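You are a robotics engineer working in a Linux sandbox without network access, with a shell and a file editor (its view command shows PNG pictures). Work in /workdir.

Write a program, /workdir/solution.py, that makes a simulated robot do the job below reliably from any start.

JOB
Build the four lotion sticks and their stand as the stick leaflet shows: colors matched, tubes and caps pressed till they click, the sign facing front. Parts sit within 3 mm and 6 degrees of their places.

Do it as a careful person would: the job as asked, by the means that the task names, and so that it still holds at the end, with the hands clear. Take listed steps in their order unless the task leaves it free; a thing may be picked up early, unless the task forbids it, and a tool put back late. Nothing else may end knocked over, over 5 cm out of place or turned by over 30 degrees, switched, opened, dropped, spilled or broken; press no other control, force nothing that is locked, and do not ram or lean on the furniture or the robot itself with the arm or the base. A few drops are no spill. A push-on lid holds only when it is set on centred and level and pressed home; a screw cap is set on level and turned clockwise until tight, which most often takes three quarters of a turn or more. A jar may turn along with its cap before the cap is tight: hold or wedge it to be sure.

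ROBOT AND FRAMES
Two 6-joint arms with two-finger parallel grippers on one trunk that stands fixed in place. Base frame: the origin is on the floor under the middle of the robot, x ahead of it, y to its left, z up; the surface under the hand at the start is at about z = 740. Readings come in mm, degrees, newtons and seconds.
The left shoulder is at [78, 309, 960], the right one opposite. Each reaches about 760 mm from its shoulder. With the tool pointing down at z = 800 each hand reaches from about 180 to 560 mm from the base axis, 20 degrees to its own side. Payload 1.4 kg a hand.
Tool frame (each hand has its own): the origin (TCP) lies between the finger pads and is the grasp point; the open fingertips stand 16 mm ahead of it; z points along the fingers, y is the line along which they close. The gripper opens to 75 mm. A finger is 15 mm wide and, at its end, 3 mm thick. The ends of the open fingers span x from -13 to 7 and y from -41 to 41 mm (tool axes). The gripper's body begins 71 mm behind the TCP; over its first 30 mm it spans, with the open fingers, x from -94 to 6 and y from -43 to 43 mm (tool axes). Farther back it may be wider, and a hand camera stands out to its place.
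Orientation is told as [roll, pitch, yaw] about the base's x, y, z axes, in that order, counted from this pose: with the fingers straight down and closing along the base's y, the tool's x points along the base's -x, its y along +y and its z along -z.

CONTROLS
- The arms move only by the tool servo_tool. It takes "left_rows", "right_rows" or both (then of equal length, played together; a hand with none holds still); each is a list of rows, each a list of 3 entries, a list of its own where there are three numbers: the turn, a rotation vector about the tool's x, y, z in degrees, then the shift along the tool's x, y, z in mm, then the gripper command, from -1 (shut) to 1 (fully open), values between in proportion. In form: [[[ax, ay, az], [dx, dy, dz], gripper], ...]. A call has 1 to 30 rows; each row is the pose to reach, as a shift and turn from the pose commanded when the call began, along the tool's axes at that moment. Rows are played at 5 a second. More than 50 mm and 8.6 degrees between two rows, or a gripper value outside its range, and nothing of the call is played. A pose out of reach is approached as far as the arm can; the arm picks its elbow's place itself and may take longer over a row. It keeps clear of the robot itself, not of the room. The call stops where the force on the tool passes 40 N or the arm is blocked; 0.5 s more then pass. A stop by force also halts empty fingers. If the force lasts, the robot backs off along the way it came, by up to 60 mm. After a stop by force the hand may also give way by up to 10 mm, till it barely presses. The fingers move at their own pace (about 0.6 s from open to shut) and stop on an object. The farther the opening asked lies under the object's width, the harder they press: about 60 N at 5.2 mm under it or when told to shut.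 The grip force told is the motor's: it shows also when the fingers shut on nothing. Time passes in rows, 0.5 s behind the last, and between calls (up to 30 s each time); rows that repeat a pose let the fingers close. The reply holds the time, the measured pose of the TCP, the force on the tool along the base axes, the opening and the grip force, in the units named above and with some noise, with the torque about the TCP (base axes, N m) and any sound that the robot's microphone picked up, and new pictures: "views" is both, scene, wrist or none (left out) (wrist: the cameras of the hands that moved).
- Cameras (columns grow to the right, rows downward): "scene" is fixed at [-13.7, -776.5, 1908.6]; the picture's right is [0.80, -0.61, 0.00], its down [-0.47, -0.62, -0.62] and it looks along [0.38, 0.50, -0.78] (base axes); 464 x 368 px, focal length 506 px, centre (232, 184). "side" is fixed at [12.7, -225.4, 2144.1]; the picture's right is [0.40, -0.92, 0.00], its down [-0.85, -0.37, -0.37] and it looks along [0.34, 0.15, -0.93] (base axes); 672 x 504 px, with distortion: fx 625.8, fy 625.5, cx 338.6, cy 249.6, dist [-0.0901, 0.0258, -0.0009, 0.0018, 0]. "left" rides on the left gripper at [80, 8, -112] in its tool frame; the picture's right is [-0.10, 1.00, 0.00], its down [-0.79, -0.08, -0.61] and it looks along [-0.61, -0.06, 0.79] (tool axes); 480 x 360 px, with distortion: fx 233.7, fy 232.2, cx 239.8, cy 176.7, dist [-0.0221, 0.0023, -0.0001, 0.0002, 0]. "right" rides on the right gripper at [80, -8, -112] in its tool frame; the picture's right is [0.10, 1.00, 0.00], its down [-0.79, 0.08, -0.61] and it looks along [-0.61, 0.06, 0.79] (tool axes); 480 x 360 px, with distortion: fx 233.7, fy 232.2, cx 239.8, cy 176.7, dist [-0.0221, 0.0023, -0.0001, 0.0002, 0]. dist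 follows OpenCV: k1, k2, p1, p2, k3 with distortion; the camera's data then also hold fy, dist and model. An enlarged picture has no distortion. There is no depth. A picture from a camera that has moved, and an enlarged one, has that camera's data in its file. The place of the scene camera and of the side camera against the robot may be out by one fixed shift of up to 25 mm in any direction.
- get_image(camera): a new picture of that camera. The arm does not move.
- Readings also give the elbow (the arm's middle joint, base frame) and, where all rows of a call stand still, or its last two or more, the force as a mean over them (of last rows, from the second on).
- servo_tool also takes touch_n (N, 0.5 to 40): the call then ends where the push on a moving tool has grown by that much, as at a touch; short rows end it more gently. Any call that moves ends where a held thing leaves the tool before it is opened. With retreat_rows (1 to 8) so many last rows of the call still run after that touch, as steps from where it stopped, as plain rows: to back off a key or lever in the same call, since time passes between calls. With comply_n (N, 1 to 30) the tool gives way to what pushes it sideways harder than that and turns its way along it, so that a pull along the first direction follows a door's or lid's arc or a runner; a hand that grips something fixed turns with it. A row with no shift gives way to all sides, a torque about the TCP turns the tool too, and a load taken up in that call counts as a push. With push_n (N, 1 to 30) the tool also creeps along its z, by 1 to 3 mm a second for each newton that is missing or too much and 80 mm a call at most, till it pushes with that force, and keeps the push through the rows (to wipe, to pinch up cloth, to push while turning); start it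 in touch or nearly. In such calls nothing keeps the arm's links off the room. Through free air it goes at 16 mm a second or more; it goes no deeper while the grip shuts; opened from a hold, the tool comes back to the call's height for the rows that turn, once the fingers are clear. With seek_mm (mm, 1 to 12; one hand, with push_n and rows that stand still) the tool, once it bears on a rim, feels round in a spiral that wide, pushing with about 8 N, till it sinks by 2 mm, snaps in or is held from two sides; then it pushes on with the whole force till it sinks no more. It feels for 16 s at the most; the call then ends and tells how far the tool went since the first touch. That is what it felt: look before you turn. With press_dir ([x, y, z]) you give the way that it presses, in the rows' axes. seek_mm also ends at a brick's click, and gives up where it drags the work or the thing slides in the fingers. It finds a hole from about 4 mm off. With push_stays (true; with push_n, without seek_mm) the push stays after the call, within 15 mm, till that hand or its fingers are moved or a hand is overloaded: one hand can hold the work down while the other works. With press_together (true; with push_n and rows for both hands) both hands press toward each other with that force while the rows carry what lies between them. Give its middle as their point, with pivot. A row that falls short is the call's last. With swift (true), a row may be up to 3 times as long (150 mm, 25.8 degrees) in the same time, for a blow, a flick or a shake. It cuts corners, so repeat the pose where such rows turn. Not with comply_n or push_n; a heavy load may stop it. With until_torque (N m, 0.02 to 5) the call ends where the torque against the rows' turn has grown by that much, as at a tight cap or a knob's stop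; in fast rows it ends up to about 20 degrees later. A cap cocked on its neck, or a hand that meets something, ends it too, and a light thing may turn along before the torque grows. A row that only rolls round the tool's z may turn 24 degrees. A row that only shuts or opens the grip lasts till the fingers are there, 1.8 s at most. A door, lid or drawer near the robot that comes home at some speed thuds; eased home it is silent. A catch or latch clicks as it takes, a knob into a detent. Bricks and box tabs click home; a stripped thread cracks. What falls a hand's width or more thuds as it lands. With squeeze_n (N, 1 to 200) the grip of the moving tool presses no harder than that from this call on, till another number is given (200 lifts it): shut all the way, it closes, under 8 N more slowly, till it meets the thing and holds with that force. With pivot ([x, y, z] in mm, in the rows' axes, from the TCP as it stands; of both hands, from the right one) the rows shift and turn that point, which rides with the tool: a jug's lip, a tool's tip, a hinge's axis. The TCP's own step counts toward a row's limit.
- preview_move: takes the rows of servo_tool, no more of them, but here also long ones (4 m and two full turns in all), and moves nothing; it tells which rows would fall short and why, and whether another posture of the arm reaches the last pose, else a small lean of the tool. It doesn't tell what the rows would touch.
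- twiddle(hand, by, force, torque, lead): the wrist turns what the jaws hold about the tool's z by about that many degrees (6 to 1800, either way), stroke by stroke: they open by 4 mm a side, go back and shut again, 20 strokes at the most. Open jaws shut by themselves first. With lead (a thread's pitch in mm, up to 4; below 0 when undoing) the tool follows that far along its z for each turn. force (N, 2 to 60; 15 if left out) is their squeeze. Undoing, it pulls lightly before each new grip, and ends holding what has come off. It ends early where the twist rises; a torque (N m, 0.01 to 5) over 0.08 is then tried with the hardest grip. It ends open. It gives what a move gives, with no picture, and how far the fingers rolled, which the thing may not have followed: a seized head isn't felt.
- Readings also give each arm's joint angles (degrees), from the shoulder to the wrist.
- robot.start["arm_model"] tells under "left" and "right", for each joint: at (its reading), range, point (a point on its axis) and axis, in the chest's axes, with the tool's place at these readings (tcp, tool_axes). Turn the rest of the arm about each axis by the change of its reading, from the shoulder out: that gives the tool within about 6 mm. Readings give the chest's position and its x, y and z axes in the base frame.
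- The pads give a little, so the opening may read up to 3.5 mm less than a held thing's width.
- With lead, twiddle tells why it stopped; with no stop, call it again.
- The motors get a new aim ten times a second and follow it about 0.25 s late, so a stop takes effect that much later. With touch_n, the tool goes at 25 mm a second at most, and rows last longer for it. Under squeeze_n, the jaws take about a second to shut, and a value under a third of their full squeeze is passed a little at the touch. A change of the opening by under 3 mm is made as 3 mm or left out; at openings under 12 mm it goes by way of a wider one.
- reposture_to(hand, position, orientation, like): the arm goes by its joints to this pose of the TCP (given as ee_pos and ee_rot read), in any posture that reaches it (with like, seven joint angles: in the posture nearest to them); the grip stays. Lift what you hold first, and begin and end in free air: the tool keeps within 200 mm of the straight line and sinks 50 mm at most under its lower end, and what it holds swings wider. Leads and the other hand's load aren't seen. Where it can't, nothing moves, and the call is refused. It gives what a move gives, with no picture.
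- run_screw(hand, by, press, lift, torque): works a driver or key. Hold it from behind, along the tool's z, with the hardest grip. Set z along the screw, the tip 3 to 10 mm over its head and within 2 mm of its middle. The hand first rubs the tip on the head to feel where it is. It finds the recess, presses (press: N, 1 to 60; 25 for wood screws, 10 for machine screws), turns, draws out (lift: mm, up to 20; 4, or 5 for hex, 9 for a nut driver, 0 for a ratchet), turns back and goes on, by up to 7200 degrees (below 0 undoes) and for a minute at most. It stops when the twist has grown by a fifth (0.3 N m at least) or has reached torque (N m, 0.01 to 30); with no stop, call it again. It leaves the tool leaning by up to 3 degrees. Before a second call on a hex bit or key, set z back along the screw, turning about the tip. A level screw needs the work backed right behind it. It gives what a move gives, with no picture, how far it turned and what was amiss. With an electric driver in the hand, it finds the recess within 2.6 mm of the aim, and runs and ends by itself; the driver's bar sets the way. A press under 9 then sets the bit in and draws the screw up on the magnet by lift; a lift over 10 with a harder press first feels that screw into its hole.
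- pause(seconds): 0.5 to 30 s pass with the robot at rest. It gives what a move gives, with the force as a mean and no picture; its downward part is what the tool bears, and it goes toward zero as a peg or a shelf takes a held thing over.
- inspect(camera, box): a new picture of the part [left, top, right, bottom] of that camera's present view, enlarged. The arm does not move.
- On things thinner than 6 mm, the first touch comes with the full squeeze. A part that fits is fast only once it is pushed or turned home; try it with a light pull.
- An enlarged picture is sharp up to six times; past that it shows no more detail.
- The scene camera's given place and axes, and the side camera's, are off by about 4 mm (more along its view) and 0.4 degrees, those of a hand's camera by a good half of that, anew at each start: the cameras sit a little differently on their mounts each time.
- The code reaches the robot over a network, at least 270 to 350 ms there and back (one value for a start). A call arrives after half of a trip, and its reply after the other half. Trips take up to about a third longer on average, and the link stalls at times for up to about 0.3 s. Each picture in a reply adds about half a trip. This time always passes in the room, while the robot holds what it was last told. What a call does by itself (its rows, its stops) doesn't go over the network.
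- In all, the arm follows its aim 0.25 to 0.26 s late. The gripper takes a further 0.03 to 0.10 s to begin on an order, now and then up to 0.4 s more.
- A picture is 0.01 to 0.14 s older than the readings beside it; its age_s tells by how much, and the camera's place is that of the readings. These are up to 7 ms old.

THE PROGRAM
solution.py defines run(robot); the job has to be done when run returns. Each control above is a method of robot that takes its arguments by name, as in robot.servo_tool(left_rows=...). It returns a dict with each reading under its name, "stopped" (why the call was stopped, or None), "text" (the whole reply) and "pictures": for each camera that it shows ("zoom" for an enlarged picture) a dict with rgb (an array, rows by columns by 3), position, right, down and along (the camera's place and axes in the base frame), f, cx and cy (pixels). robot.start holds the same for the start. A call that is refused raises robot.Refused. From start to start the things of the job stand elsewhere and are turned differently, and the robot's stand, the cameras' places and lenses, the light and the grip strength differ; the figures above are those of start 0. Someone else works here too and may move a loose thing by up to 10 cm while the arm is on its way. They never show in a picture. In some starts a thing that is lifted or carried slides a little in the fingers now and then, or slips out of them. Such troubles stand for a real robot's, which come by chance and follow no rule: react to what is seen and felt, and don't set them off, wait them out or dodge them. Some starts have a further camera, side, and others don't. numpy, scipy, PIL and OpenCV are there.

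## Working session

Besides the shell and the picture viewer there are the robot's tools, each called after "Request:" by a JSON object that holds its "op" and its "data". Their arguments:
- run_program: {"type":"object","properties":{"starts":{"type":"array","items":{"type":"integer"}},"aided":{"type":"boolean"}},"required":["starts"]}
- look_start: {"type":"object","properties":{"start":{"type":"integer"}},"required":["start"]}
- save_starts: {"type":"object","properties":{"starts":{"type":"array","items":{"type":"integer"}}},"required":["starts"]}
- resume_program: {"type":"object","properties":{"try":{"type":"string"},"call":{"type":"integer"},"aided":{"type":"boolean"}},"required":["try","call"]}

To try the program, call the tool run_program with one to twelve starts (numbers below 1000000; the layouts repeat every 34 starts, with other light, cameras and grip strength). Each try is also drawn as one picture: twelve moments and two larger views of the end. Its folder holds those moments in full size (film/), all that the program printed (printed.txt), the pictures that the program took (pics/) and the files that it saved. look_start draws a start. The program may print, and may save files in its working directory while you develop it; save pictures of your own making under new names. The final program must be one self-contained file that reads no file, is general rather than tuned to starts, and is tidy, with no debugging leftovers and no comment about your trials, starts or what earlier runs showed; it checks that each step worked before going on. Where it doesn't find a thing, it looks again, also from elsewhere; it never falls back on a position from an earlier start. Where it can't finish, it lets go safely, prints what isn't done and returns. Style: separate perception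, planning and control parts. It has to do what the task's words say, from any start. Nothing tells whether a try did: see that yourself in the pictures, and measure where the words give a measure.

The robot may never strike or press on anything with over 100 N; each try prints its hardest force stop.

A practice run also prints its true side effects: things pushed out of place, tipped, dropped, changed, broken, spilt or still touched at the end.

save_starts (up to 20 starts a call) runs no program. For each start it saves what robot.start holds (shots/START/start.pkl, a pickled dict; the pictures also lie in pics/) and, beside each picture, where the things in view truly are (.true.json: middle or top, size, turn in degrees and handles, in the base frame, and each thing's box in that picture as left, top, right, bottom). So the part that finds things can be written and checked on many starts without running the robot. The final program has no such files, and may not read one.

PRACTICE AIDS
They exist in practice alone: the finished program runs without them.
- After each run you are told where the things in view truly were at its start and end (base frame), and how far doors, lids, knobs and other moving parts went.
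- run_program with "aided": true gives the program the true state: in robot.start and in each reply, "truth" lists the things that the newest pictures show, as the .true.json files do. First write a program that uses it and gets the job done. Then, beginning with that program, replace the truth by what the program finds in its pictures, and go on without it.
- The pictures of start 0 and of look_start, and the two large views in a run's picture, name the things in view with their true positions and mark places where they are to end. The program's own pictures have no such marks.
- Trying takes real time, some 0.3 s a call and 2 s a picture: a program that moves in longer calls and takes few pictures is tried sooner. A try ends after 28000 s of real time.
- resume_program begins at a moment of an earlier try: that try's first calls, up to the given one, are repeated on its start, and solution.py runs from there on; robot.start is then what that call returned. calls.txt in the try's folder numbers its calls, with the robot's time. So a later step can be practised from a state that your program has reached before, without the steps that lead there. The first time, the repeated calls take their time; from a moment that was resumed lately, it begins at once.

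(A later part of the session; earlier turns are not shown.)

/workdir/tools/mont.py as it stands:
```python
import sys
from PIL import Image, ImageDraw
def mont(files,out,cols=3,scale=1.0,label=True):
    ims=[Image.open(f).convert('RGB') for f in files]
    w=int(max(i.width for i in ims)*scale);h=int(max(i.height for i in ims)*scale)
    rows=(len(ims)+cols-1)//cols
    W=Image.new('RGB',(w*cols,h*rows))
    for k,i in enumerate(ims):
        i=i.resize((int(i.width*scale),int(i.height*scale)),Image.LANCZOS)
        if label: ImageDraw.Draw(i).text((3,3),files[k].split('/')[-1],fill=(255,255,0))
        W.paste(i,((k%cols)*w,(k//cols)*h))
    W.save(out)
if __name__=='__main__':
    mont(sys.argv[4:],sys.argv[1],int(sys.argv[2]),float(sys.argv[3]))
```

```bash
cd /workdir && cat src/60_building.py; cat tools/job.sh; cat dev/hooks.py dev/job.py
```

```text
# ======================================================================================
# Control 3: setting a held part into its seat
# ======================================================================================

HOVER = 2.5
PROBE = 3.5
AIM = 0.9


class Fitter:
    """Feels a part into its seat: aim by eye just above the mouth, dip a little, see whether it went in."""

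    def __init__(self, scout, part, seat):
        self.scout, self.driver, self.world = scout, scout.driver, scout.world
        self.part, self.seat, self.arm, self.handling = part, seat, part.carrier, HANDLING[part.kind]
        self.bases = bases_of(self.world, part)
        self.eyes = [self.arm]

    def target(self, height=0.0):
        return shift(Z * height) @ true_seat(self.world, self.part, self.seat)

    def tool(self, height):
        return self.target(height) @ inverse(self.part.place)

    def offset(self):
        return offset(self.part, self.target())

    def foot(self, height):
        """Points of the part's foot when it is so high above its seat."""
        skin = self.part.shape.skin
        return apply(self.target(height), skin[(skin[:, 2] < 3) & (abs(skin[:, 0]) > abs(skin[:, 0]).max() - 35)])

    def look(self, touched=False):
        """Measures the part and what it goes into; returns what was seen."""
        stand = self.world.stand
        self.part.loosen(np.multiply(CARRIED, 1.0 if touched else 0.3))
        if touched:
            stand.loosen(TOUCHED)
        for base in self.bases:
            base.put(stand.pose @ home(self.world, base), UPRIGHT if base.kind == "post" else SEATED, stand)
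            base.loosen(np.multiply(ROCKED, touched))
        things = [self.part] + (self.bases or [stand])
        points = np.vstack([thing.skin for thing in [self.part] + self.bases] + [self.foot(self.handling.mouth)])
        return [thing for arm in self.eyes for thing in self.scout.look(arm, things, points, 12)]

    def come(self):
        """Carries the part to just above its seat."""
        driver, stand, handling = self.driver, self.world.stand, self.handling
        driver.park(self.world.other(self.arm))
        driver.travel(self.arm, self.tool(handling.clear + 18))
        self.part.loosen(CARRIED)
        if stand not in self.scout.look(self.arm, [stand]) + self.look() and not self.scout.confirm(stand):
            stand.lose()
            raise Failed("the stand isn't where it was")
        if self.part.kind == "sign":
            self.add_eye()
        if handling.clear > handling.mouth:
            driver.line(self.arm, self.tool(handling.clear + 6), rest=1)
            self.look()
            driver.line(self.arm, self.tool(handling.mouth + 10), pace=8, rest=1)

    def add_eye(self):
        """Brings the other hand's camera to watch from the side."""
        other, mouth = self.world.other(self.arm), self.handling.mouth
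        points = np.vstack([self.foot(mouth + height) for height in (-8 if self.bases else 1, 3, 12)])
        if self.scout.go_to_see(other, points, [self.part] + self.bases, points.mean(0) - self.arm.camera[:3, 3]):
            self.eyes = [other, self.arm]
            self.scout.look(other, [self.world.stand])
            self.look()

    def aim(self):
        gain = 1.0
        for landing in range(8):
            step = difference(self.tool(self.handling.mouth + HOVER), self.arm.pose)
            self.driver.land(self.arm, nudge(self.arm.pose, gain * step))
            self.look()
            beside = self.offset()[0]
            if beside < AIM * (1 + 0.1 * landing):
                break
            gain = 1.0 if beside > 2 or landing == 0 else 0.6

    def dip(self):
        """Lowers the part a little into the mouth; False if it stays on the rim or slips off beside it."""
        depth = self.handling.mouth - PROBE
        for _ in range(2):
            self.driver.line(self.arm, shift(Z * min(depth - self.offset()[1], -1)) @ self.arm.pose, pace=1.4)
            self.look(touched=True)
            beside, above = self.offset()
            if not depth + 1 < above < self.handling.mouth - 1:
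                break
        return above < depth + 1.5 and beside < 2

    def enter(self):
        for attempt in range(8):
            if attempt == (0 if self.part.kind in ("cap", "post") else 2):
                self.add_eye()
            self.aim()
            if self.dip():
                return
            self.driver.line(self.arm, shift(Z * (self.handling.mouth + 8 - self.offset()[1])) @ self.arm.pose, pace=3)
            self.look(touched=True)
        raise Failed(f"the {self.part.name} doesn't go in")

    def lower(self):
        """Guides the part down inside its seat, as far as it goes freely."""
        above, lowest = self.offset()[1], self.handling.short + 2
        while above > lowest + 5:
            self.driver.line(self.arm, self.tool(max(above - 14, lowest)), pace=3)
            self.look(touched=True)
            before, above = above, self.offset()[1]
            if before - above < 2:
                break

    def press(self):
        """Pushes the part home, harder and harder till it clicks or is seen to be down."""
        driver, handling = self.driver, self.handling
        for force in (4, 10, 15, 20, 25, 30, 30) if handling.snaps else (4, 6, 9):
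            if force > 4 or not handling.short:
                aside = 0.7 * (self.target()[:2, 3] - self.part.pose[:2, 3])
                driver.push(self.arm, force, 7, aside, **({} if handling.snaps else {"comply_n": 2}))
            if not handling.snaps:
                self.look(touched=True)
            if driver.heard_click() if handling.snaps else self.offset()[1] < 3 + 2 * handling.short:
                return
        raise Failed(f"the {self.part.name} doesn't go home")

    def fit(self):
        self.come()
        self.driver.sounds.clear()
        self.enter()
        self.lower()
        self.press()
        self.driver.relax(self.arm)


# ======================================================================================
# Control 4: the job
# ======================================================================================

TRIES = 5
TRAY_LEEWAY = 48.0


class Builder:
    def __init__(self, driver):
        self.driver, self.world, self.scout = driver, driver.world, Scout(driver)
        self.leeway = TRAY_LEEWAY

    def approach(self, arm, thing, hold, opening):
        """Brings the open fingers to a pose in a thing's axes."""
        driver = self.driver
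        driver.park(self.world.other(arm))
        driver.travel(arm, thing.pose @ hold @ shift(0, 0, -BACK_OFF), opening)
        for back in (BACK_OFF, 22):
            if back < BACK_OFF:
                driver.line(arm, thing.pose @ hold @ shift(0, 0, -back), rest=1)
            if thing not in self.scout.look(arm, [thing]):
                thing.lose()
                raise Failed(f"the {thing.name} isn't where it was")
        if not reaches(arm, thing.pose @ hold, slack=2):
            raise NoWay(f"the {thing.name} is farther away than it seemed")
        driver.line(arm, thing.pose @ hold @ shift(0, 0, -6))
        driver.line(arm, thing.pose @ hold)
        driver.settle(arm, thing.pose @ hold, 0.8)

    def drag_stand(self):
        """Slides the stand towards the work place, as far as one grip takes it."""
        driver, stand = self.driver, self.world.stand
        self.scout.locate(stand)
        arm, pinch, path = plan_drag(self.world)
        self.approach(arm, stand, pinch, PINCH_OPENING)
        driver.push(arm, 2, 3)
        driver.grip(arm, 0, squeeze_n=200)
        pinch = inverse(stand.pose) @ arm.pose
        for leg in [path[k:k + 4] for k in range(0, len(path), 4)] + [path[-1:]] * 4:
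            if arm.opening < 10 or (len(leg) == 1 and length(difference(path[-1], stand.pose)) < 5):
                break
            driver.line(arm, *(pose @ pinch for pose in leg), pace=10, **downward(arm, 2))
            pose = arm.pose @ inverse(pinch)
            stand.put(standing(*pose[:2, 3], TABLE_Z, yaw_of(pose)), SLID_ALONG)
        driver.relax(arm)
        driver.grip(arm, PINCH_OPENING - 8)
        driver.line(arm, shift(Z * 60) @ arm.pose, rest=1)
        if not self.scout.confirm(stand, [arm]):
            stand.lose()
            raise Failed("the stand didn't follow the hand")

    def take(self, part, plan):
        """Grips and lifts a part, unless the hand holds it already."""
        if plan.pick is None:
            return
        driver, arm, handling = self.driver, plan.arm, HANDLING[part.kind]
        self.approach(arm, part, plan.pick @ plan.hold, handling.width + 22)
        grasp = inverse(arm.pose) @ part.pose @ plan.pick
        way, start = drawn_in(arm, part, plan.hold, self.leeway) if part.kind == "sign" else (0, None)
        driver.grip(arm, 0, squeeze_n=12)
        if not -3.5 < arm.opening - handling.width < (20 if part.kind == "sign" else 2):
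            part.loosen(NUDGED if part.carrier else SHIFTED)
            raise Failed(f"the fingers missed the {part.name}")
        part.put(arm.pose @ between_pads(grasp, plan.hold), GRIPPED, arm)
        arm.held = part
        if way:
            self.leeway -= way
            driver.line(arm, start, pace=5, rest=1)
        driver.line(arm, shift(Z * LIFT) @ arm.pose, pace=8, rest=1)
        driver.grip(arm, 0, squeeze_n=handling.squeeze)
        if -3.5 < arm.opening - handling.width < 2 and self.scout.confirm(part, [arm]):
            return
        if part.kind != "sign":
            driver.line(arm, shift(-Z * LIFT) @ arm.pose, pace=8)
            driver.relax(arm)
            self.release(arm, part.pose, SHIFTED)
        raise Failed(f"the fingers took the {part.name} badly")

    def release(self, arm, pose, spread, carrier=None):
        """Lets go of a part, which then settles at about this pose, and backs off."""
        driver, part = self.driver, arm.held
        part.put(pose, spread, carrier)
        arm.held = None
        driver.grip(arm, HANDLING[part.kind].width + 10, squeeze_n=200)
        driver.line(arm, arm.pose @ shift(0, 0, -BACK_OFF), rest=1)

    def set_aside(self, part):
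        """Sets a part down on the bare table, from where it can be taken anew."""
        driver, plan = self.driver, plan_transfer(self.world, part, free_spots(self.world))
        if plan is None:
            raise Failed(f"no hand can move the {part.name}")
        arm = plan.arm
        self.take(part, plan)
        driver.park(self.world.other(arm))
        driver.travel(arm, shift(Z * LIFT) @ plan.end @ inverse(part.place))
        part.loosen(CARRIED)
        self.scout.look(arm, [part])
        driver.line(arm, shift(Z * 8) @ plan.end @ inverse(part.place), pace=8, rest=1)
        driver.push(arm, 3, 10)
        driver.relax(arm)
        self.release(arm, standing(*part.pose[:2, 3], TABLE_Z, yaw_of(part.pose)), SHIFTED)
        if not self.scout.confirm(part, [arm]):
            part.lose()

    def assemble(self, part, plan):
        """Takes a part, sets it into a seat and checks that it sits there."""
        scout, stand = self.scout, self.world.stand
        seat = inverse(stand.pose) @ plan.end
        self.take(part, plan)
        fitter = Fitter(scout, part, seat)
        fitter.fit()
        part.built = HANDLING[part.kind].snaps
        self.release(plan.arm, fitter.target(), SEATED, stand)
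        if scout.confirm(part, fitter.eyes, lambda: sits_right(part, stand.pose @ seat)):
            if part.kind == "post":
                scout.find_slot(plan.arm, part)
            part.built = part.kind != "post" or abs(difference(home(self.world, part), part.place)[5]) < 6
        elif not part.built:
            if not scout.confirm(part):
                part.lose()
            raise Failed(f"the {part.name} isn't in its seat")

    def place(self, part):
        """Brings a part to its place, or else makes that possible."""
        world, stand = self.world, self.world.stand
        self.scout.locate(stand)
        self.scout.locate(part)
        plan = plan_transfer(world, part, [(cost, stand.pose @ seat) for cost, seat in seats_for(world, part)])
        if plan:
            self.assemble(part, plan)
        elif part.carrier in world.arms or at_work_place(stand):
            self.set_aside(part)
        else:
            self.drag_stand()

    def recover(self):
        """Gets both hands into free air."""
        for arm in self.world.arms:
            try:
                if not arm.held and self.driver.asked[arm.name] == 0:
                    self.driver.grip(arm, min(arm.opening + 15, WIDEST), squeeze_n=200)
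                lift = raised(arm, arm.angles, min(arm.pose[2, 3] + 70, 990))
                if lift:
                    self.driver.follow(arm, lift, 10, rest=1)
                if arm.held:
                    arm.held.loosen(SLID)
                    self.scout.look(arm, [arm.held])
            except Failed as trouble:
                print(trouble)

    def persist(self, done, step):
        """Repeats a step till it is done."""
        for _ in range(TRIES):
            if done():
                break
            try:
                step()
            except (Failed, self.driver.robot.Refused) as trouble:
                print(trouble)
                self.recover()

    def empty_hands(self):
        for arm in self.world.arms:
            self.persist(lambda: not arm.held, lambda: self.set_aside(arm.held))

    def build(self):
        """Goes through the leaflet's steps; a part that resists is tried again after the others of its kind."""
        world = self.world
        self.scout.balance_colours()
        self.scout.survey()
        self.persist(lambda: world.stand.known and at_work_place(world.stand), self.drag_stand)
        for parts in world.parts.values():
            for part in parts * 2:
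                self.persist(lambda: part.built, lambda: self.place(part))
                self.empty_hands()
            if not all(part.built for part in parts):
                return

    def finish(self):
        for arm in self.world.arms:
            self.persist(lambda: is_parked(arm), lambda: self.driver.park(arm))


def between_pads(grasp, hold):
    """A part's pose in the tool's axes once the closing pads have centred and squared it."""
    planned = inverse(hold)
    pad = apply(hold, PAD)
    moved = (apply(grasp, pad) - PAD) * (1, 0, 1)
    return shift(moved) @ nudge(planned, np.r_[0, 0, 0, 0, difference(grasp, planned)[4], 0], PAD)


def run(robot):
    builder = Builder(Driver(robot))
    try:
        builder.build()
    except (Failed, robot.Refused) as trouble:
        print(trouble)
    builder.finish()
    left = [part.name for parts in builder.world.parts.values() for part in parts if not part.built]
    print("Not done: " + ", ".join(left) if left else "All parts are in place.")
#!/bin/sh
# job.sh [state-file] : full job with logging
cd /workdir; (cat src/[0-9]*.py dev/hooks.py; echo "STATE='${1:+/workdir/runs/$1.state}';KEEP=${KEEP:-True}"; cat dev/job.py $EXTRA) > solution.py; python3 -m py_compile solution.py


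# ---------------------------------------------------------------- development hooks
import pickle,time,os,sys,traceback
np.set_printoptions(precision=1,suppress=True,linewidth=220)
class Dev:
    n=0;calls=0;log=open('dev.txt','w');t=0;driver=None;last=None;truth={};keep=True;reply=None;F=0;loud=False
def T(x): return x[:3,3]
def say(*a,loud=False):
    line=f'[{Dev.calls} {Dev.t:.0f}s] '+' '.join(str(x) for x in a)
    Dev.log.write(line+'\n');Dev.log.flush()
    if loud: print(line)
def short(n): return ''.join(w[0] for w in n.split()[:-1])+n.split()[-1][:3].title()
def draw_layers(layers,hidden):
    v=layers[0].view;im=np.ascontiguousarray((255*(np.clip(v.rgb,0,255)/255)**.8).astype(np.uint8)[...,::-1])
    for l in layers:
        c=visible_contour(*l,[(o.shape,o.pose) for o in layers if o is not l]+list(hidden))[0]
        if not len(c.points): continue
        px,n,sh=trace(v,c,l.pose);o,w=edge_candidates(v,c,px,n,2);s=np.minimum(1,(w*np.exp(-.5*o**2)).max(1)/.3)
        for p,k in zip(px,s): cv2.circle(im,tuple((p*16).astype(int)),14,(0,int(255*k),int(255*(1-k))) if k<.99 else (255,255,0),-1,cv2.LINE_AA,4)
    return im
_align=align_shapes
def align_shapes(layers_of,covariance,hidden_by):
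    fit=_align(layers_of,covariance,hidden_by);Dev.n+=1
    L=layers_of(fit.values);names={id(t.shape):t.name for t in Dev.driver.world.things}
    nm=[names.get(id(l.shape),'?') for l in L]
    im=draw_layers(L,hidden_by);cv2.putText(im,f'{Dev.n} {nm[0]} {fit.support[0]:.2f}',(4,352),0,.55,(0,255,255),1,cv2.LINE_AA)
    os.makedirs('fit',exist_ok=True);cv2.imwrite(f'fit/{Dev.n:04d}.jpg',im)
    say(f'  fit{Dev.n}',' '.join(f'{short(n)}:{s:.2f}' for n,s in zip(nm[:4],fit.support)),f'({len(nm)}) seen {fit.seen[0]:.2f}',fit.values[:6],fit.values[6:12])
    if Dev.last is not None and Dev.keep:
        pickle.dump(dict(pic=Dev.last,gain=Dev.gain,names=nm,poses=[l.pose for l in L],up=L[0].up,support=fit.support,seen=fit.seen,
             hidden=[(names.get(id(s),None),p) for s,p in hidden_by],openings=[a.opening for a in Dev.driver.world.arms]),open(f'fit/{Dev.n:04d}.pkl','wb'))
    return fit
_call=Driver.call
def call(self,name,**k):
    Dev.driver=self;q0={a.name:a.angles for a in self.world.arms};r0={a.name:a.reading for a in self.world.arms}
    r=_call(self,name,**k);Dev.calls+=1;Dev.t=r.get('t',Dev.t);Dev.reply=r
    if name in('inspect','get_image'):
        Dev.last=list(r['pictures'].values())[0];Dev.gain=[a.gain for a in self.world.arms if a.name==k['camera']][0]
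    else:
        known=('t:','left_','right_','chest','left joints','right joints')
        extra=[l[:150] for l in r['text'].split('\n') if l and not l.startswith(known)]
        for a in self.world.arms:
            if a.name+'_rows' in k or k.get('hand')==a.name:
                Dev.F=r[a.name+'_ft_force'];rows=k.get(a.name+'_rows',[[[0,0,0],[0,0,0],0]])
                goal=r0[a.name]@shift(rows[-1][1])@turn(rows[-1][0]);q=a.chain.refine(goal,a.angles)
                if q is not None: open('moves.txt','a').write(' '.join([str(Dev.calls),a.name[0],str(len(rows)),str(int(len(k)>1)),str(int(a.held is not None))]+[f'{x:.3f}' for x in (*q0[a.name],*q,*a.angles)])+'\n')
                say(f'  {a.name[0].upper()} n={len(rows)}',T(goal)-T(r0[a.name]),*[f'{x}={y}' for x,y in k.items() if 'rows' not in x and x!='press_dir'],'err',T(a.reading)-T(goal),'at',T(a.pose),'F',np.array(r[a.name+'_ft_force']),'w',a.opening,r[a.name+'_finger_force'],(r['stopped'] or '')[:90],*extra)
    return r
Driver.call=call
_init=Driver.__init__
def init(self,robot): Dev.driver=None;_init(self,robot);Dev.calls=2;Dev.driver=self
Driver.__init__=init
def show(world):
    for t in world.known(): say('   ',t.name,t.pose[:3,3],f'yaw {bearing(t.pose[:3,0]):.1f} lean {lean(t.pose):.1f}')
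    for a in world.arms: say('   ',a.name,a.errors)
def rel(w,th): P=inverse(w.stand.pose)@th.pose;return f'{th.name} on stand {T(P)} lean {lean(P):.1f} yaw {bearing(P[:3,0]):.1f}'
def state_of(o): return {k:(('ref',v.name) if isinstance(v,(Thing,Arm)) else v) for k,v in o.__dict__.items() if k not in('belief','shape','chain','lens')}
def save(d,name):
    w=d.world
    pickle.dump(dict(calls=Dev.calls,cov=w.belief.covariance,things=[state_of(t) for t in w.things+w.arms],asked=d.asked,start=Dev.start,pics=Dev.pics),open(f'{name}.state','wb'))
    say('SAVED',name,'after call',Dev.calls)
def begin(robot,state=None):
    if state is None:
        Dev.start={k:v for k,v in robot.start.items() if k!='pictures'};Dev.pics={k:robot.start['pictures'][k] for k in('left','right')};return Driver(robot)
    s=pickle.load(open(state,'rb'));Dev.start,Dev.pics=s['start'],s['pics']
    d=Driver.__new__(Driver);d.robot=robot;d.world=w=World(s['start'],s['pics']);d.asked=s['asked'];d.sounds=[]
    by={t.name:t for t in w.things+w.arms};w.belief.covariance=s['cov']
    for t,v in zip(w.things+w.arms,s['things']): t.__dict__.update({k:(by[x[1]] if isinstance(x,tuple) and x and x[0]=='ref' else x) for k,x in v.items()})
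    Dev.driver=d;Dev.calls=s['calls'];return d
def wrap_method(cls,name,after=None,before=None):
    f=getattr(cls,name)
    def g(self,*a,**k):
        if before: before(self,*a,**k)
        r=f(self,*a,**k)
        if after: after(self,r,*a,**k)
        return r
    setattr(cls,name,g)
class Stat: lands=dips=0;t0=0
def _look(s,r,touched=False):
    m=difference(s.part.pose,s.target())
    say(sys._getframe(2).f_code.co_name,s.part.name,''.join(str(r.count(t)) for t in [s.part]+(s.bases or [s.world.stand])),m[:3],m[3:],'grasp',T(s.part.place),'F',np.array(Dev.F),*[f'lean {lean(t.place):.1f}' for t in s.bases])
wrap_method(Fitter,'look',_look)
def _inc(n):
    def f(*a,**k): setattr(Stat,n,getattr(Stat,n)+1)
    return f
wrap_method(Driver,'land',_inc('lands'));wrap_method(Fitter,'dip',_inc('dips'))
def _take(s,part,plan): say('=====',part.name,plan.arm.name,'tilt',round(180-lean(plan.hold)),'headings',round(bearing(-(part.pose@plan.hold)[:3,0])),round(bearing(-(plan.end@plan.hold)[:3,0])))
wrap_method(Builder,'take',lambda s,r,part,plan: say('held',T(part.place),turn_of(plan.hold@part.place),plan.arm.opening),_take)
def _placed(s,r,part,plan):
    say('PLACED',part.built,rel(s.world,part),'lands',Stat.lands,'dips',Stat.dips,f'cpu {time.process_time():.0f}');Stat.lands=Stat.dips=0;save(s.driver,part.name.replace(' ','_'))
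wrap_method(Builder,'assemble',_placed)
wrap_method(Builder,'set_aside',lambda s,r,part:(say('ASIDE done',part.name,part.known and T(part.pose)),save(s.driver,f'aside{Dev.calls}')),lambda s,part:say('ASIDE',part.name))
wrap_method(Scout,'find_slot',lambda s,r,arm,post:say('slot',post.name,r,round(yaw_of(post.place))))
_allows=Driver.allows
def allows(s,arm,path):
    r=_allows(s,arm,path);Dev.calls+=1
    if not r: say('  PREVIEW refused',arm.name,T(arm.pose),T(arm.pose_at(path[-1])))
    return r
Driver.allows=allows
wrap_method(Scout,'survey',lambda s,r:(show(s.world),save(s.driver,'survey')))
wrap_method(Builder,'drag_stand',lambda s,r:(say('DRAGGED',T(s.world.stand.pose),round(yaw_of(s.world.stand.pose))),save(s.driver,'stand')))
wrap_method(Builder,'recover',lambda s,r:save(s.driver,f'recover{Dev.calls}'),lambda s:say('TROUBLE',sys.exc_info()[1],[f.name for f in traceback.extract_tb(sys.exc_info()[2])][2:]))
wrap_method(Scout,'locate',None,lambda s,t:t.known or say('LOCATE',t.name,t.last_seen))
wrap_method(Scout,'find',lambda s,r,arm,view,t,*a:say('find',t.name,r,T(t.pose) if r else '',round(lean(t.pose)) if r else ''))
_run=run
def run(robot):
    Dev.keep=KEEP
    if STATE:
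        d=begin(robot,STATE);Scout.balance_colours=Scout.survey=lambda s:None
    else: d=begin(robot)
    Driver.__new__=lambda c,r:d;Driver.__init__=lambda s,r:None
    try: _run(robot)
    except Exception: say(traceback.format_exc()[-600:],loud=True)
    say('END');print(Dev.calls,'calls',f'{Dev.t:.0f}s cpu {time.process_time():.0f}')
```

```bash
cd /workdir && cat tools/ed.py tools/st.py tools/sum.py; ls runs | tail -8; cp -r src bak/src_030; grep -n "last_seen" src/*.py dev/hooks.py
```

```text
def sub(f,a,b,n=1):
    f='/workdir/'+f;s=open(f).read();assert s.count(a)>=1,(f,a);open(f,'w').write(s.replace(a,b) if n==0 else s.replace(a,b,n))
def cut(f,a,b,new):
    f='/workdir/'+f;s=open(f).read();i=s.index(a);j=s.index(b,i+1) if b else len(s);open(f,'w').write(s[:i]+new+s[j:])
"""offline: load a saved state -> world"""
import sys,pickle,numpy as np
sys.path.insert(0,'/workdir/tools')
from lib import *
g=load('99');globals().update(g);np.set_printoptions(precision=1,suppress=True,linewidth=200)
def state(f):
    s=pickle.load(open(f,'rb'));w=World(s['start'],s['pics'])
    by={t.name:t for t in w.things+w.arms};w.belief.covariance=s['cov']
    for t,v in zip(w.things+w.arms,s['things']): t.__dict__.update({k:(by[x[1]] if isinstance(x,tuple) and x and x[0]=='ref' else x) for k,x in v.items()})
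    return w
"""sum.py RUN : one line of retries per start, then the troubles"""
import re,glob,sys
for f in sorted(glob.glob(f'/workdir/runs/{sys.argv[1]}_*/dev.txt'),key=lambda f:int(f.split('start')[1].split('/')[0])):
    t=open(f).read();o=[]
    for m in re.finditer(r'PLACED (\w+) (?:(\w)\w* )?(\w+) on stand .*lands (\d+) dips (\d+)',t):
        if int(m[5])>1 or m[1]=='False' or int(m[4])>5: o.append(f"{m[2] or ''}{m[3]}:{m[4]}/{m[5]}{'' if m[1]=='True' else '!'}")
    print(f.split('/')[3][4:],'drags',t.count('DRAGGED'),'placed',t.count('PLACED True'),*o,'oor',t.count('out of reach'),'prev',t.count('PREVIEW'),'aside',t.count('ASIDE done'),'thud',t.count('thud'))
    for m in list(re.finditer(r'\[(\d+) \d+s\] TROUBLE (.*?) \[(.*)\]',t))[:int(sys.argv[2]) if len(sys.argv)>2 else 4]:
        print('     ',m[1],m[2],'<',*[x for x in re.findall(r"'(\w+)'",m[3]) if x not in('g','call','play','follow','place')][-3:])
029_start34
029_start8
030_start14
030_start15
030_start16
030_start17
030_start19
030_start6
src/35_world.py:60:        self.carrier = self.place = self.last_seen = None
src/35_world.py:85:        self.last_seen = self.middle if self.known else self.last_seen
src/55_looking.py:159:        hints = [] if thing.last_seen is None else [thing.last_seen]
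```

```bash
cd /workdir && grep -n "sign\|Sig" runs/030_start15/dev.txt | cut -c1-220 | head -80
```

```text
100:[46 38s]   fit70 Sig:0.96 (1) seen 0.74 [ 1.2 -0.5  0.4  0.1  0.2  0. ] [-3.8 -1.5  0.9 -0.2 -0.2 -0.4]
101:[46 38s]   fit71 Sig:0.96 (1) seen 0.74 [ 1.  -0.6  0.4  0.1  0.2  0. ] [-1.1  2.3  0.9 -0.2 -0.2 -0.4]
102:[46 38s]   fit72 Sig:0.96 (1) seen 0.74 [ 1.2 -0.5  0.4  0.1  0.2  0. ] [-4.  -0.5  0.9 -0.2 -0.2 -0.4]
103:[46 38s]   fit73 Sig:0.60 (1) seen 0.72 [ 0.4 -0.3  0.2  0.   0.1 -0. ] [-0.3  2.1  0.5 -0.1 -0.1 -0.3]
104:[46 38s]   fit74 Sig:0.96 (1) seen 0.74 [ 0.9 -0.4  0.4  0.1  0.2 -0. ] [-0.9 -1.9  0.9 -0.2 -0.2  5.5]
105:[46 38s] find sign True [ 589.4 -428.5  745. ] 0
128:[48 54s]     sign [ 589.4 -428.5  745. ] yaw -84.4 lean 0.2
506:[331 472s]   fit197 pRef:0.74 oRef:0.87 Sig:0.89 (3) seen 0.84 [-1.4 -0.7 -0.3 -0.   0.6  0.5] [-2.  -0.7 -2.7  0.9 -0.   0.5]
549:[364 521s]   fit210 gRef:0.72 oRef:0.86 bRef:0.87 Sig:0.90 (4) seen 0.76 [ 1.3  0.3 -0.3  0.1  0.6  0. ] [-0.2  0.8 -1.9 -0.1 -0.8  0. ]
601:[396 569s]   fit233 oRef:0.72 Sig:0.96 (2) seen 0.74 [-0.3 -0.1 -0.9 -0.   0.4  0. ] [-0.5  0.2 -0.3  0.2 -0.7  0. ]
654:[429 618s]   fit256 bRef:0.69 Sig:0.94 (2) seen 0.75 [ 0.2 -0.4 -0.9 -0.   0.2 -0. ] [-0.7 -1.  -0.6 -0.5 -1.3 -0. ]
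819:[543 794s]   fit331 oCap:0.67 Sig:0.91 (2) seen 0.65 [ 0.1 -0.1 -0.2  0.   0.1 -0. ] [-0.5 -0.   1.1 -0.1  0.1 -0. ]
1087:[713 1035s]   fit477 sPos:0.57 Sta:0.89 bCap:0.83 Sig:0.76 (4) seen 0.74 [-0.1  0.2 -0.1 -0.  -0.  -0. ] [ 0.1 -0.   0.4  0.2 -0.1 -0. ]
1099:[719 1046s]   fit485 sPos:0.59 Sta:0.91 bCap:0.81 Sig:0.74 (4) seen 0.74 [-0.9 -0.2 -0.8 -0.   0.  -0. ] [-1.1 -0.2  0.4  0.1  0.1  0.1]
1105:[722 1050s]   fit489 sPos:0.60 Sta:0.93 bCap:0.83 Sig:0.71 (4) seen 0.74 [-0.4 -0.1 -0.6  0.1  0.  -0. ] [-0.7 -0.6 -0.2 -0.1  0.1 -0. ]
1111:[725 1053s]   fit493 sPos:0.64 Sta:0.93 bCap:0.80 Sig:0.70 (4) seen 0.73 [-0.  -0.1 -0.3 -0.1 -0.1 -0. ] [ 0.1  0.2  1.2  0.2 -0.   0. ]
1117:[728 1057s]   fit497 sPos:0.61 Sta:0.92 bCap:0.82 Sig:0.74 (4) seen 0.74 [ 0.   0.2  0.2  0.1 -0.   0.1] [ 0.2 -0.5 -1.4 -0.2  0.   0.1]
1123:[731 1061s]   fit501 sPos:0.68 Sta:0.94 bCap:0.81 Sig:0.70 (4) seen 0.73 [-0.9 -0.2 -0.1  0.   0.1 -0.1] [-1.5 -1.2 -0.5 -0.2  0.1 -0. ]
1269:[810 1172s] ===== sign right tilt 14 headings 96 89
1272:[815 1184s]   fit590 Sig:0.19 (1) seen 0.78 [-5.5 -0.4 -1.3  0.1  0.4 -0. ] [ 1.  -0.2  0.  -0.   0.1  0.1]
1273:[815 1184s]   fit591 Sig:0.34 (1) seen 0.63 [-1.6  0.  -0.4  0.   0.1  0.1] [15.4  0.2  0.  -0.   0.  -2.2]
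1274:[815 1184s] TROUBLE the sign isn't where it was ['place', 'g', 'assemble', 'g', 'take', 'approach']
1277:[816 1187s] LOCATE sign [ 585.1 -435.3  775.1]
1280:[818 1187s]   fit594 Sig:0.81 (1) seen 0.61 [ 0.1  0.2  0.3 -0.1  0.1  0. ] [ 0.5 -2.7 -0.1 -0.  -0.  -0.1]
1281:[818 1187s]   fit595 Sig:0.81 (1) seen 0.61 [ 0.1  0.2  0.4 -0.1  0.1  0. ] [ 0.5 -3.1 -0.1  0.  -0.  -0.1]
1282:[818 1187s]   fit596 Sig:0.80 (1) seen 0.35 [-0.   1.1  0.3 -0.1  0.1  0. ] [  8.9 -34.7  -0.1  -0.   -0.    6. ]
1283:[818 1187s]   fit597 Sig:0.82 (1) seen 0.49 [ 0.8  0.9  0.5 -0.1  0.   0.1] [ -3.4 -21.2  -0.1   0.   -0.   -6. ]
1284:[818 1187s]   fit598 Sig:0.16 (1) seen 0.48 [ 0.2  0.9  0.  -0.  -0.   0. ] [  3.4 -29.   -0.   -0.   -0.    0.1]
1285:[818 1187s] find sign True [ 605.4 -463.9  745. ] 0
1286:[818 1187s] ===== sign right tilt 14 headings 96 89
1288:[821 1194s]   fit599 Sig:0.68 (1) seen 0.78 [-0.7 -0.1  0.9 -0.   0.   0.1] [ 1.2  0.6 -0.1  0.  -0.1  0.1]
1290:[823 1196s]   fit600 Sig:0.67 (1) seen 0.78 [-0.3  0.1  0.9 -0.  -0.  -0.1] [ 0.3  0.3 -0.1  0.  -0.   0.1]
1299:[832 1210s]   fit601 Sig:0.78 sPos:0.00 bTub:0.00 bDia:0.00 (4) seen 0.38 [ 0.  0.  0. -0.  0. -0.] [-0.1 -0.1  0.6 -0.1 -0.2 -0.3]
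1300:[832 1210s]   fit602 Sig:0.78 (1) seen 0.38 [ 0.  0.  0. -0.  0. -0.] [-0.1 -0.1  0.6 -0.1 -0.2 -0.3]
1305:[836 1216s]   fit605 Sig:0.80 Sta:0.65 oCap:0.83 gCap:0.76 (8) seen 0.37 [ 0.1  0.   0.2 -0.   0.  -0. ] [ 0.   0.7  0.   0.7  0.1 -0. ]
1307:[836 1216s] come sign 110 [-0.7 -1.1 93.5] [ 0.1 -0.   0.4] grasp [ 9.8 -0.  55.6] F [-1.2 -1.8 -1.4] lean 0.0 lean 0.0
1311:[840 1223s]   fit609 Sig:0.67 Sta:0.87 oCap:0.77 gCap:0.84 (8) seen 0.89 [-0.3 -0.3  0.1  0.  -0.   0. ] [0.  6.5 3.4 0.5 0.1 0.1]
1312:[840 1223s]   fit610 Sig:0.68 Sta:0.87 oCap:0.77 gCap:0.84 (7) seen 0.89 [-0.3 -0.3  0.1  0.  -0.   0. ] [0.  6.6 3.4 0.5 0.1 0.1]
1313:[841 1223s]   fit611 Sig:0.80 Sta:0.66 gCap:0.77 oCap:0.79 (8) seen 0.34 [ 0.1 -0.   0.1 -0.   0.  -0. ] [ 0.1  0.  -0.1  0.   0.1 -0. ]
1315:[841 1223s] add_eye sign 221 [-0.3  5.1 96.8] [0.5 0.1 0.4] grasp [ 3.2 -0.  54.3] F [0.2 0.6 1.1] lean 0.0 lean 0.0
1317:[843 1228s]   fit613 Sig:0.66 Sta:0.88 gCap:0.85 oCap:0.78 (8) seen 0.94 [-0.1 -0.1  0.1 -0.1 -0.   0. ] [-0.8 -0.9  0.2 -0.1  0.1  0.1]
1318:[844 1228s]   fit614 Sig:0.78 Sta:0.72 oCap:0.80 gCap:0.72 (8) seen 0.33 [ 0.1  0.4  0.1  0.   0.  -0.1] [ 0.1  0.1 -0.1 -0.   0.  -0.1]
1320:[844 1228s] come sign 221 [ 0.1  0.9 79.1] [0.2 0.1 0. ] grasp [ 3.8  0.  54.2] F [3.6 3.9 1.7] lean 0.0 lean 0.0
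1323:[847 1234s]   fit616 Sig:0.68 Sta:0.87 oCap:0.78 gCap:0.85 (8) seen 0.94 [-0.3  0.1  0.2  0.  -0.   0. ] [ 1.4 -0.7 -0.3 -0.2 -0.1 -0. ]
1324:[848 1234s]   fit617 Sig:0.76 Sta:0.72 oCap:0.78 gCap:0.72 (8) seen 0.35 [-0.3  0.3  0.3 -0.1  0.1 -0.1] [-0.5  0.1  0.1 -0.   0.1 -0.1]
1326:[848 1234s] aim sign 221 [ 0.6 -1.  53.3] [-0.2  0.  -0.3] grasp [ 3.9 -0.  54.2] F [1.  2.6 0.5] lean 0.0 lean 0.0
1328:[850 1238s]   fit619 Sig:0.69 Sta:0.86 oCap:0.77 gCap:0.85 (8) seen 0.94 [-0.1 -0.   0.1  0.   0.   0. ] [ 1.   0.  -0.2  0.  -0.1 -0.1]
1329:[851 1238s]   fit620 Sig:0.77 Sta:0.71 oCap:0.75 gCap:0.73 (8) seen 0.35 [-0.1  0.   0.1 -0.   0.   0. ] [-0.2  0.1  0.   0.   0.1 -0. ]
1331:[851 1238s] aim sign 221 [ 0.7 -0.4 52.3] [-0.2 -0.3 -0.1] grasp [ 3.8 -0.  54.2] F [2.2 2.2 0.9] lean 0.0 lean 0.0
1333:[853 1242s]   fit622 Sig:0.70 Sta:0.83 gCap:0.85 oCap:0.81 (8) seen 0.93 [-0.  -0.2 -0.1 -0.1  0.  -0. ] [ 0.7  0.9 -0.   0.  -0.2 -0.1]
1334:[854 1242s]   fit623 Sig:0.76 Sta:0.72 gCap:0.73 oCap:0.77 (8) seen 0.36 [ 0.1 -0.1 -0.1  0.1  0.   0. ] [-0.1  0.1  0.   0.   0.1  0. ]
1336:[854 1242s] dip sign 221 [ 1.4  2.7 48. ] [ 1.1 -0.6  0.1] grasp [ 3.1 -0.1 54.3] F [3.3 3.4 3.2] lean 1.9 lean 0.2
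1338:[856 1246s]   fit625 Sig:0.68 Sta:0.85 gCap:0.85 oCap:0.79 (8) seen 0.94 [-0.  -0.1 -0.  -0.   0.  -0. ] [ 0.6  1.5 -0.1  0.  -0.1 -0.1]
1339:[857 1246s]   fit626 Sig:0.76 Sta:0.72 gCap:0.72 oCap:0.74 (8) seen 0.37 [-0.1 -0.3  0.1  0.   0.1  0. ] [-0.3  0.2  0.1  0.   0.1  0. ]
1341:[857 1246s] enter sign 221 [ 0.3  4.7 55.2] [ 0.7 -0.4 -0. ] grasp [ 1.4 -0.1 54.7] F [-3.1 -3.7 -1.6] lean 0.3 lean 0.2
1343:[859 1250s]   fit628 Sig:0.69 Sta:0.87 oCap:0.78 gCap:0.85 (8) seen 0.94 [ 0.   0.1  0.1  0.  -0.  -0. ] [ 0.6 -0.6 -0.3 -0.1 -0.1 -0. ]
1344:[860 1250s]   fit629 Sig:0.75 Sta:0.70 oCap:0.75 gCap:0.73 (8) seen 0.37 [ 0.1  0.1  0.2 -0.   0.   0. ] [-0.1  0.  -0.   0.   0.1  0. ]
1346:[860 1250s] aim sign 221 [-0.3 -3.  51.6] [-0.8  0.1 -0.2] grasp [ 1.7 -0.1 54.9] F [0.6 2.  1.2] lean 0.0 lean 0.0
1348:[862 1254s]   fit631 Sig:0.71 Sta:0.85 oCap:0.80 gCap:0.85 (8) seen 0.94 [-0.1  0.1  0.   0.   0.  -0. ] [ 0.8  0.1 -0.3 -0.1 -0.1 -0.1]
1349:[863 1254s]   fit632 Sig:0.74 Sta:0.69 oCap:0.81 gCap:0.73 (8) seen 0.37 [ 0.1 -0.3 -0.  -0.1  0.   0. ] [ 0.  -0.1 -0.1  0.   0.1  0. ]
1351:[863 1254s] aim sign 221 [ 0.8 -0.1 51.2] [-0.1 -0.4  0.1] grasp [ 1.2 -0.1 54.9] F [3.9 4.  0. ] lean 0.0 lean 0.0
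1353:[865 1258s]   fit634 Sig:0.68 Sta:0.87 oCap:0.79 gCap:0.85 (8) seen 0.94 [ 0.   0.1 -0.  -0.   0.   0. ] [ 0.5 -0.3 -0.5 -0.  -0.1 -0. ]
1354:[866 1258s]   fit635 Sig:0.77 Sta:0.72 oCap:0.75 gCap:0.73 (8) seen 0.38 [-0.2  0.1  0.1  0.   0.1  0. ] [-0.5  0.2  0.1  0.   0.1  0. ]
1356:[866 1258s] aim sign 221 [ 0.1  0.1 52.7] [-0.1 -0.1 -0.1] grasp [ 1.4 -0.2 55. ] F [3.  3.1 1.1] lean 0.0 lean 0.0
1358:[868 1262s]   fit637 Sig:0.70 Sta:0.84 gCap:0.84 oCap:0.77 (8) seen 0.94 [-0.1 -0.2 -0.  -0.   0.   0. ] [ 0.7  1.3  0.1  0.1 -0.1 -0. ]
1359:[869 1262s]   fit638 Sig:0.77 Sta:0.71 gCap:0.71 oCap:0.79 (8) seen 0.37 [-0.  -0.2  0.   0.   0.   0. ] [-0.1  0.1  0.   0.   0.1  0. ]
1361:[869 1262s] dip sign 221 [ 1.8  4.5 48.2] [ 1.1 -0.3  0. ] grasp [ 0.2 -0.2 55.1] F [2.  3.4 2.4] lean 1.4 lean 0.2
1363:[871 1266s]   fit640 Sig:0.69 Sta:0.86 gCap:0.85 oCap:0.78 (8) seen 0.94 [-0.  -0.1 -0.  -0.   0.  -0. ] [ 0.3  2.3  0.2 -0.  -0.1  0. ]
1364:[872 1266s]   fit641 Sig:0.76 Sta:0.73 gCap:0.74 oCap:0.78 (8) seen 0.38 [-0.3 -0.3  0.4  0.   0.1  0. ] [-0.5  0.3  0.3  0.   0.1  0. ]
1366:[872 1266s] enter sign 221 [ 0.7  7.5 56. ] [ 0.9 -0.1  0. ] grasp [-2.1 -0.2 55.5] F [-4.2 -3.6 -1.2] lean 0.3 lean 0.1
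1370:[876 1269s]   fit645 Sig:0.68 Sta:0.86 gCap:0.83 oCap:0.78 (8) seen 0.94 [-0.   0.   0.1  0.  -0.  -0. ] [ 0.6  0.1 -0.2 -0.1 -0.1 -0. ]
1371:[876 1269s]   fit646 Sig:0.68 Sta:0.86 gCap:0.83 oCap:0.78 (7) seen 0.94 [-0.  0.  0.  0. -0. -0.] [ 0.7  0.2 -0.3 -0.  -0.1 -0. ]
1372:[877 1269s]   fit647 Sig:0.78 Sta:0.72 gCap:0.75 oCap:0.79 (8) seen 0.37 [-0.  -0.2  0.2 -0.   0.  -0. ] [-0.1  0.1 -0.   0.   0.1  0. ]
1374:[877 1269s] add_eye sign 221 [ 0.6  8.1 56.1] [ 0.9 -0.1  0.1] grasp [-2.5 -0.2 55.8] F [-1.2 -1.7  0.7] lean 0.0 lean 0.0
1376:[879 1275s]   fit649 Sig:0.71 Sta:0.85 oCap:0.79 gCap:0.83 (8) seen 0.94 [ 0.   0.2  0.1  0.  -0.   0. ] [ 0.1 -0.5 -0.8 -0.1 -0.1 -0. ]
1377:[879 1275s]   fit650 Sig:0.71 Sta:0.86 oCap:0.79 gCap:0.83 (7) seen 0.94 [ 0.   0.2  0.1  0.  -0.   0. ] [ 0.1 -0.6 -0.8 -0.1 -0.1 -0. ]
1378:[880 1275s]   fit651 Sig:0.74 Sta:0.70 oCap:0.77 gCap:0.72 (8) seen 0.38 [-0.2  0.1  0.1 -0.   0.1  0. ] [-0.4  0.1  0.1  0.   0.1  0. ]
1380:[880 1275s] aim sign 221 [-2.1 -3.1 51.8] [-0.7  0.5 -0.1] grasp [-2.3 -0.2 55.9] F [1.9 2.4 0. ] lean 0.0 lean 0.0
1382:[882 1280s]   fit653 Sig:0.69 Sta:0.86 oCap:0.79 gCap:0.83 (8) seen 0.94 [ 0.  -0.  -0.1  0.  -0.   0. ] [ 1.2  0.4  0.1  0.1 -0.1 -0. ]
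1383:[882 1280s]   fit654 Sig:0.69 Sta:0.86 oCap:0.79 gCap:0.83 (7) seen 0.94 [ 0.  -0.  -0.1  0.  -0.   0. ] [ 1.1  0.5  0.1  0.1 -0.1 -0. ]
```

```bash
cd /workdir && f=runs/030_start15/fit; python3 tools/mont.py /tmp/m.png 3 1 $f/0590.jpg $f/0594.jpg $f/0597.jpg $f/0599.jpg $f/0610.jpg $f/0611.jpg; grep -n "fit6[6-9][0-9] Sig" runs/030_start15/dev.txt | cut -c1-200 | head -30
```

```text
1394:[888 1287s]   fit661 Sig:0.80 Sta:0.86 gCap:0.83 oCap:0.80 (8) seen 0.94 [-0.4 -0.3 -0.1 -0.  -0.  -0.1] [ 2.5  6.4 -0.4  0.1  0.   0.2]
1395:[888 1287s]   fit662 Sig:0.80 Sta:0.86 gCap:0.83 oCap:0.80 (7) seen 0.94 [-0.4 -0.3 -0.1 -0.  -0.  -0.1] [ 2.5  6.4 -0.4  0.1  0.1  0.2]
1396:[889 1287s]   fit663 Sig:0.77 Sta:0.70 gCap:0.71 oCap:0.78 (8) seen 0.43 [-0.3 -1.3  0.3 -0.2  0.1 -0. ] [-0.5  1.1  0.2  0.   0.1 -0.1]
1400:[891 1292s]   fit665 Sig:0.89 Sta:0.86 oCap:0.81 gCap:0.84 (8) seen 0.94 [ 0.1 -1.   0.2  0.   0.1  0.1] [-1.9  3.3  0.1 -0.3 -0.3 -0.1]
1401:[891 1292s]   fit666 Sig:0.89 Sta:0.86 oCap:0.81 gCap:0.84 (7) seen 0.94 [ 0.1 -1.   0.2  0.   0.1  0.1] [-1.9  3.3  0.  -0.3 -0.3 -0.1]
1402:[892 1292s]   fit667 Sig:0.79 Sta:0.73 oCap:0.78 gCap:0.71 (8) seen 0.48 [-0.3 -0.9  0.5 -0.   0.2  0.2] [-1.   0.5  0.3  0.1  0.1  0.2]
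1411:[894 1298s]   fit674 Sig:0.90 Sta:0.86 oCap:0.81 gCap:0.84 (8) seen 0.94 [ 0.  -0.2  0.2 -0.   0.   0. ] [-0.9 -0.1 -0.9 -0.4 -0.2 -0.1]
1412:[894 1298s]   fit675 Sig:0.90 Sta:0.86 oCap:0.82 gCap:0.84 (7) seen 0.94 [ 0.  -0.2  0.2 -0.   0.   0. ] [-0.9 -0.1 -0.9 -0.4 -0.2 -0.1]
1413:[895 1298s]   fit676 Sig:0.84 Sta:0.73 oCap:0.78 gCap:0.72 (8) seen 0.50 [ 0.2 -0.7  0.1 -0.1  0.   0.1] [-0.1  0.1 -0.1  0.1  0.1  0.1]
1420:[897 1303s]   fit681 Sig:0.90 Sta:0.86 oCap:0.80 gCap:0.83 (8) seen 0.94 [-0.  -0.   0.1 -0.   0.   0. ] [ 0.6  0.3  0.9  0.1 -0.2 -0.1]
1421:[897 1303s]   fit682 Sig:0.90 Sta:0.86 oCap:0.80 gCap:0.83 (7) seen 0.94 [-0.  -0.   0.1 -0.   0.   0. ] [ 0.6  0.3  0.9  0.1 -0.2 -0.1]
1422:[898 1303s]   fit683 Sig:0.88 Sta:0.75 oCap:0.75 gCap:0.71 (8) seen 0.50 [ 0.3 -0.3 -0.1  0.  -0.1 -0. ] [ 0.5  0.  -0.3 -0.   0.   0. ]
1429:[900 1308s]   fit688 Sig:0.88 Sta:0.85 oCap:0.81 gCap:0.83 (8) seen 0.94 [ 0.1  0.   0.1  0.  -0.   0.1] [-0.8  0.2 -0.  -0.2 -0.1 -0.1]
1430:[900 1308s]   fit689 Sig:0.88 Sta:0.85 oCap:0.81 gCap:0.83 (7) seen 0.94 [ 0.1  0.   0.1  0.  -0.   0.1] [-0.8  0.2 -0.  -0.2 -0.1 -0.1]
1431:[901 1308s]   fit690 Sig:0.86 Sta:0.74 oCap:0.78 gCap:0.71 (8) seen 0.50 [-0.1 -0.1  0.1  0.   0.   0. ] [-0.2  0.3 -0.1  0.   0.1  0.1]
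1440:[903 1314s]   fit697 Sig:0.89 Sta:0.86 oCap:0.82 gCap:0.84 (8) seen 0.94 [ 0.1 -0.  -0.1 -0.  -0.   0. ] [-0.4  0.3  1.1  0.1 -0.1 -0.1]
1441:[903 1314s]   fit698 Sig:0.89 Sta:0.86 oCap:0.82 gCap:0.84 (7) seen 0.94 [ 0.1 -0.  -0.1 -0.  -0.   0. ] [-0.4  0.3  1.   0.1 -0.1 -0.1]
1442:[904 1314s]   fit699 Sig:0.85 Sta:0.75 gCap:0.71 oCap:0.78 (8) seen 0.49 [ 0.  -0.1  0.1  0.1  0.1  0. ] [-0.2  0.1  0.   0.   0.1  0. ]
```

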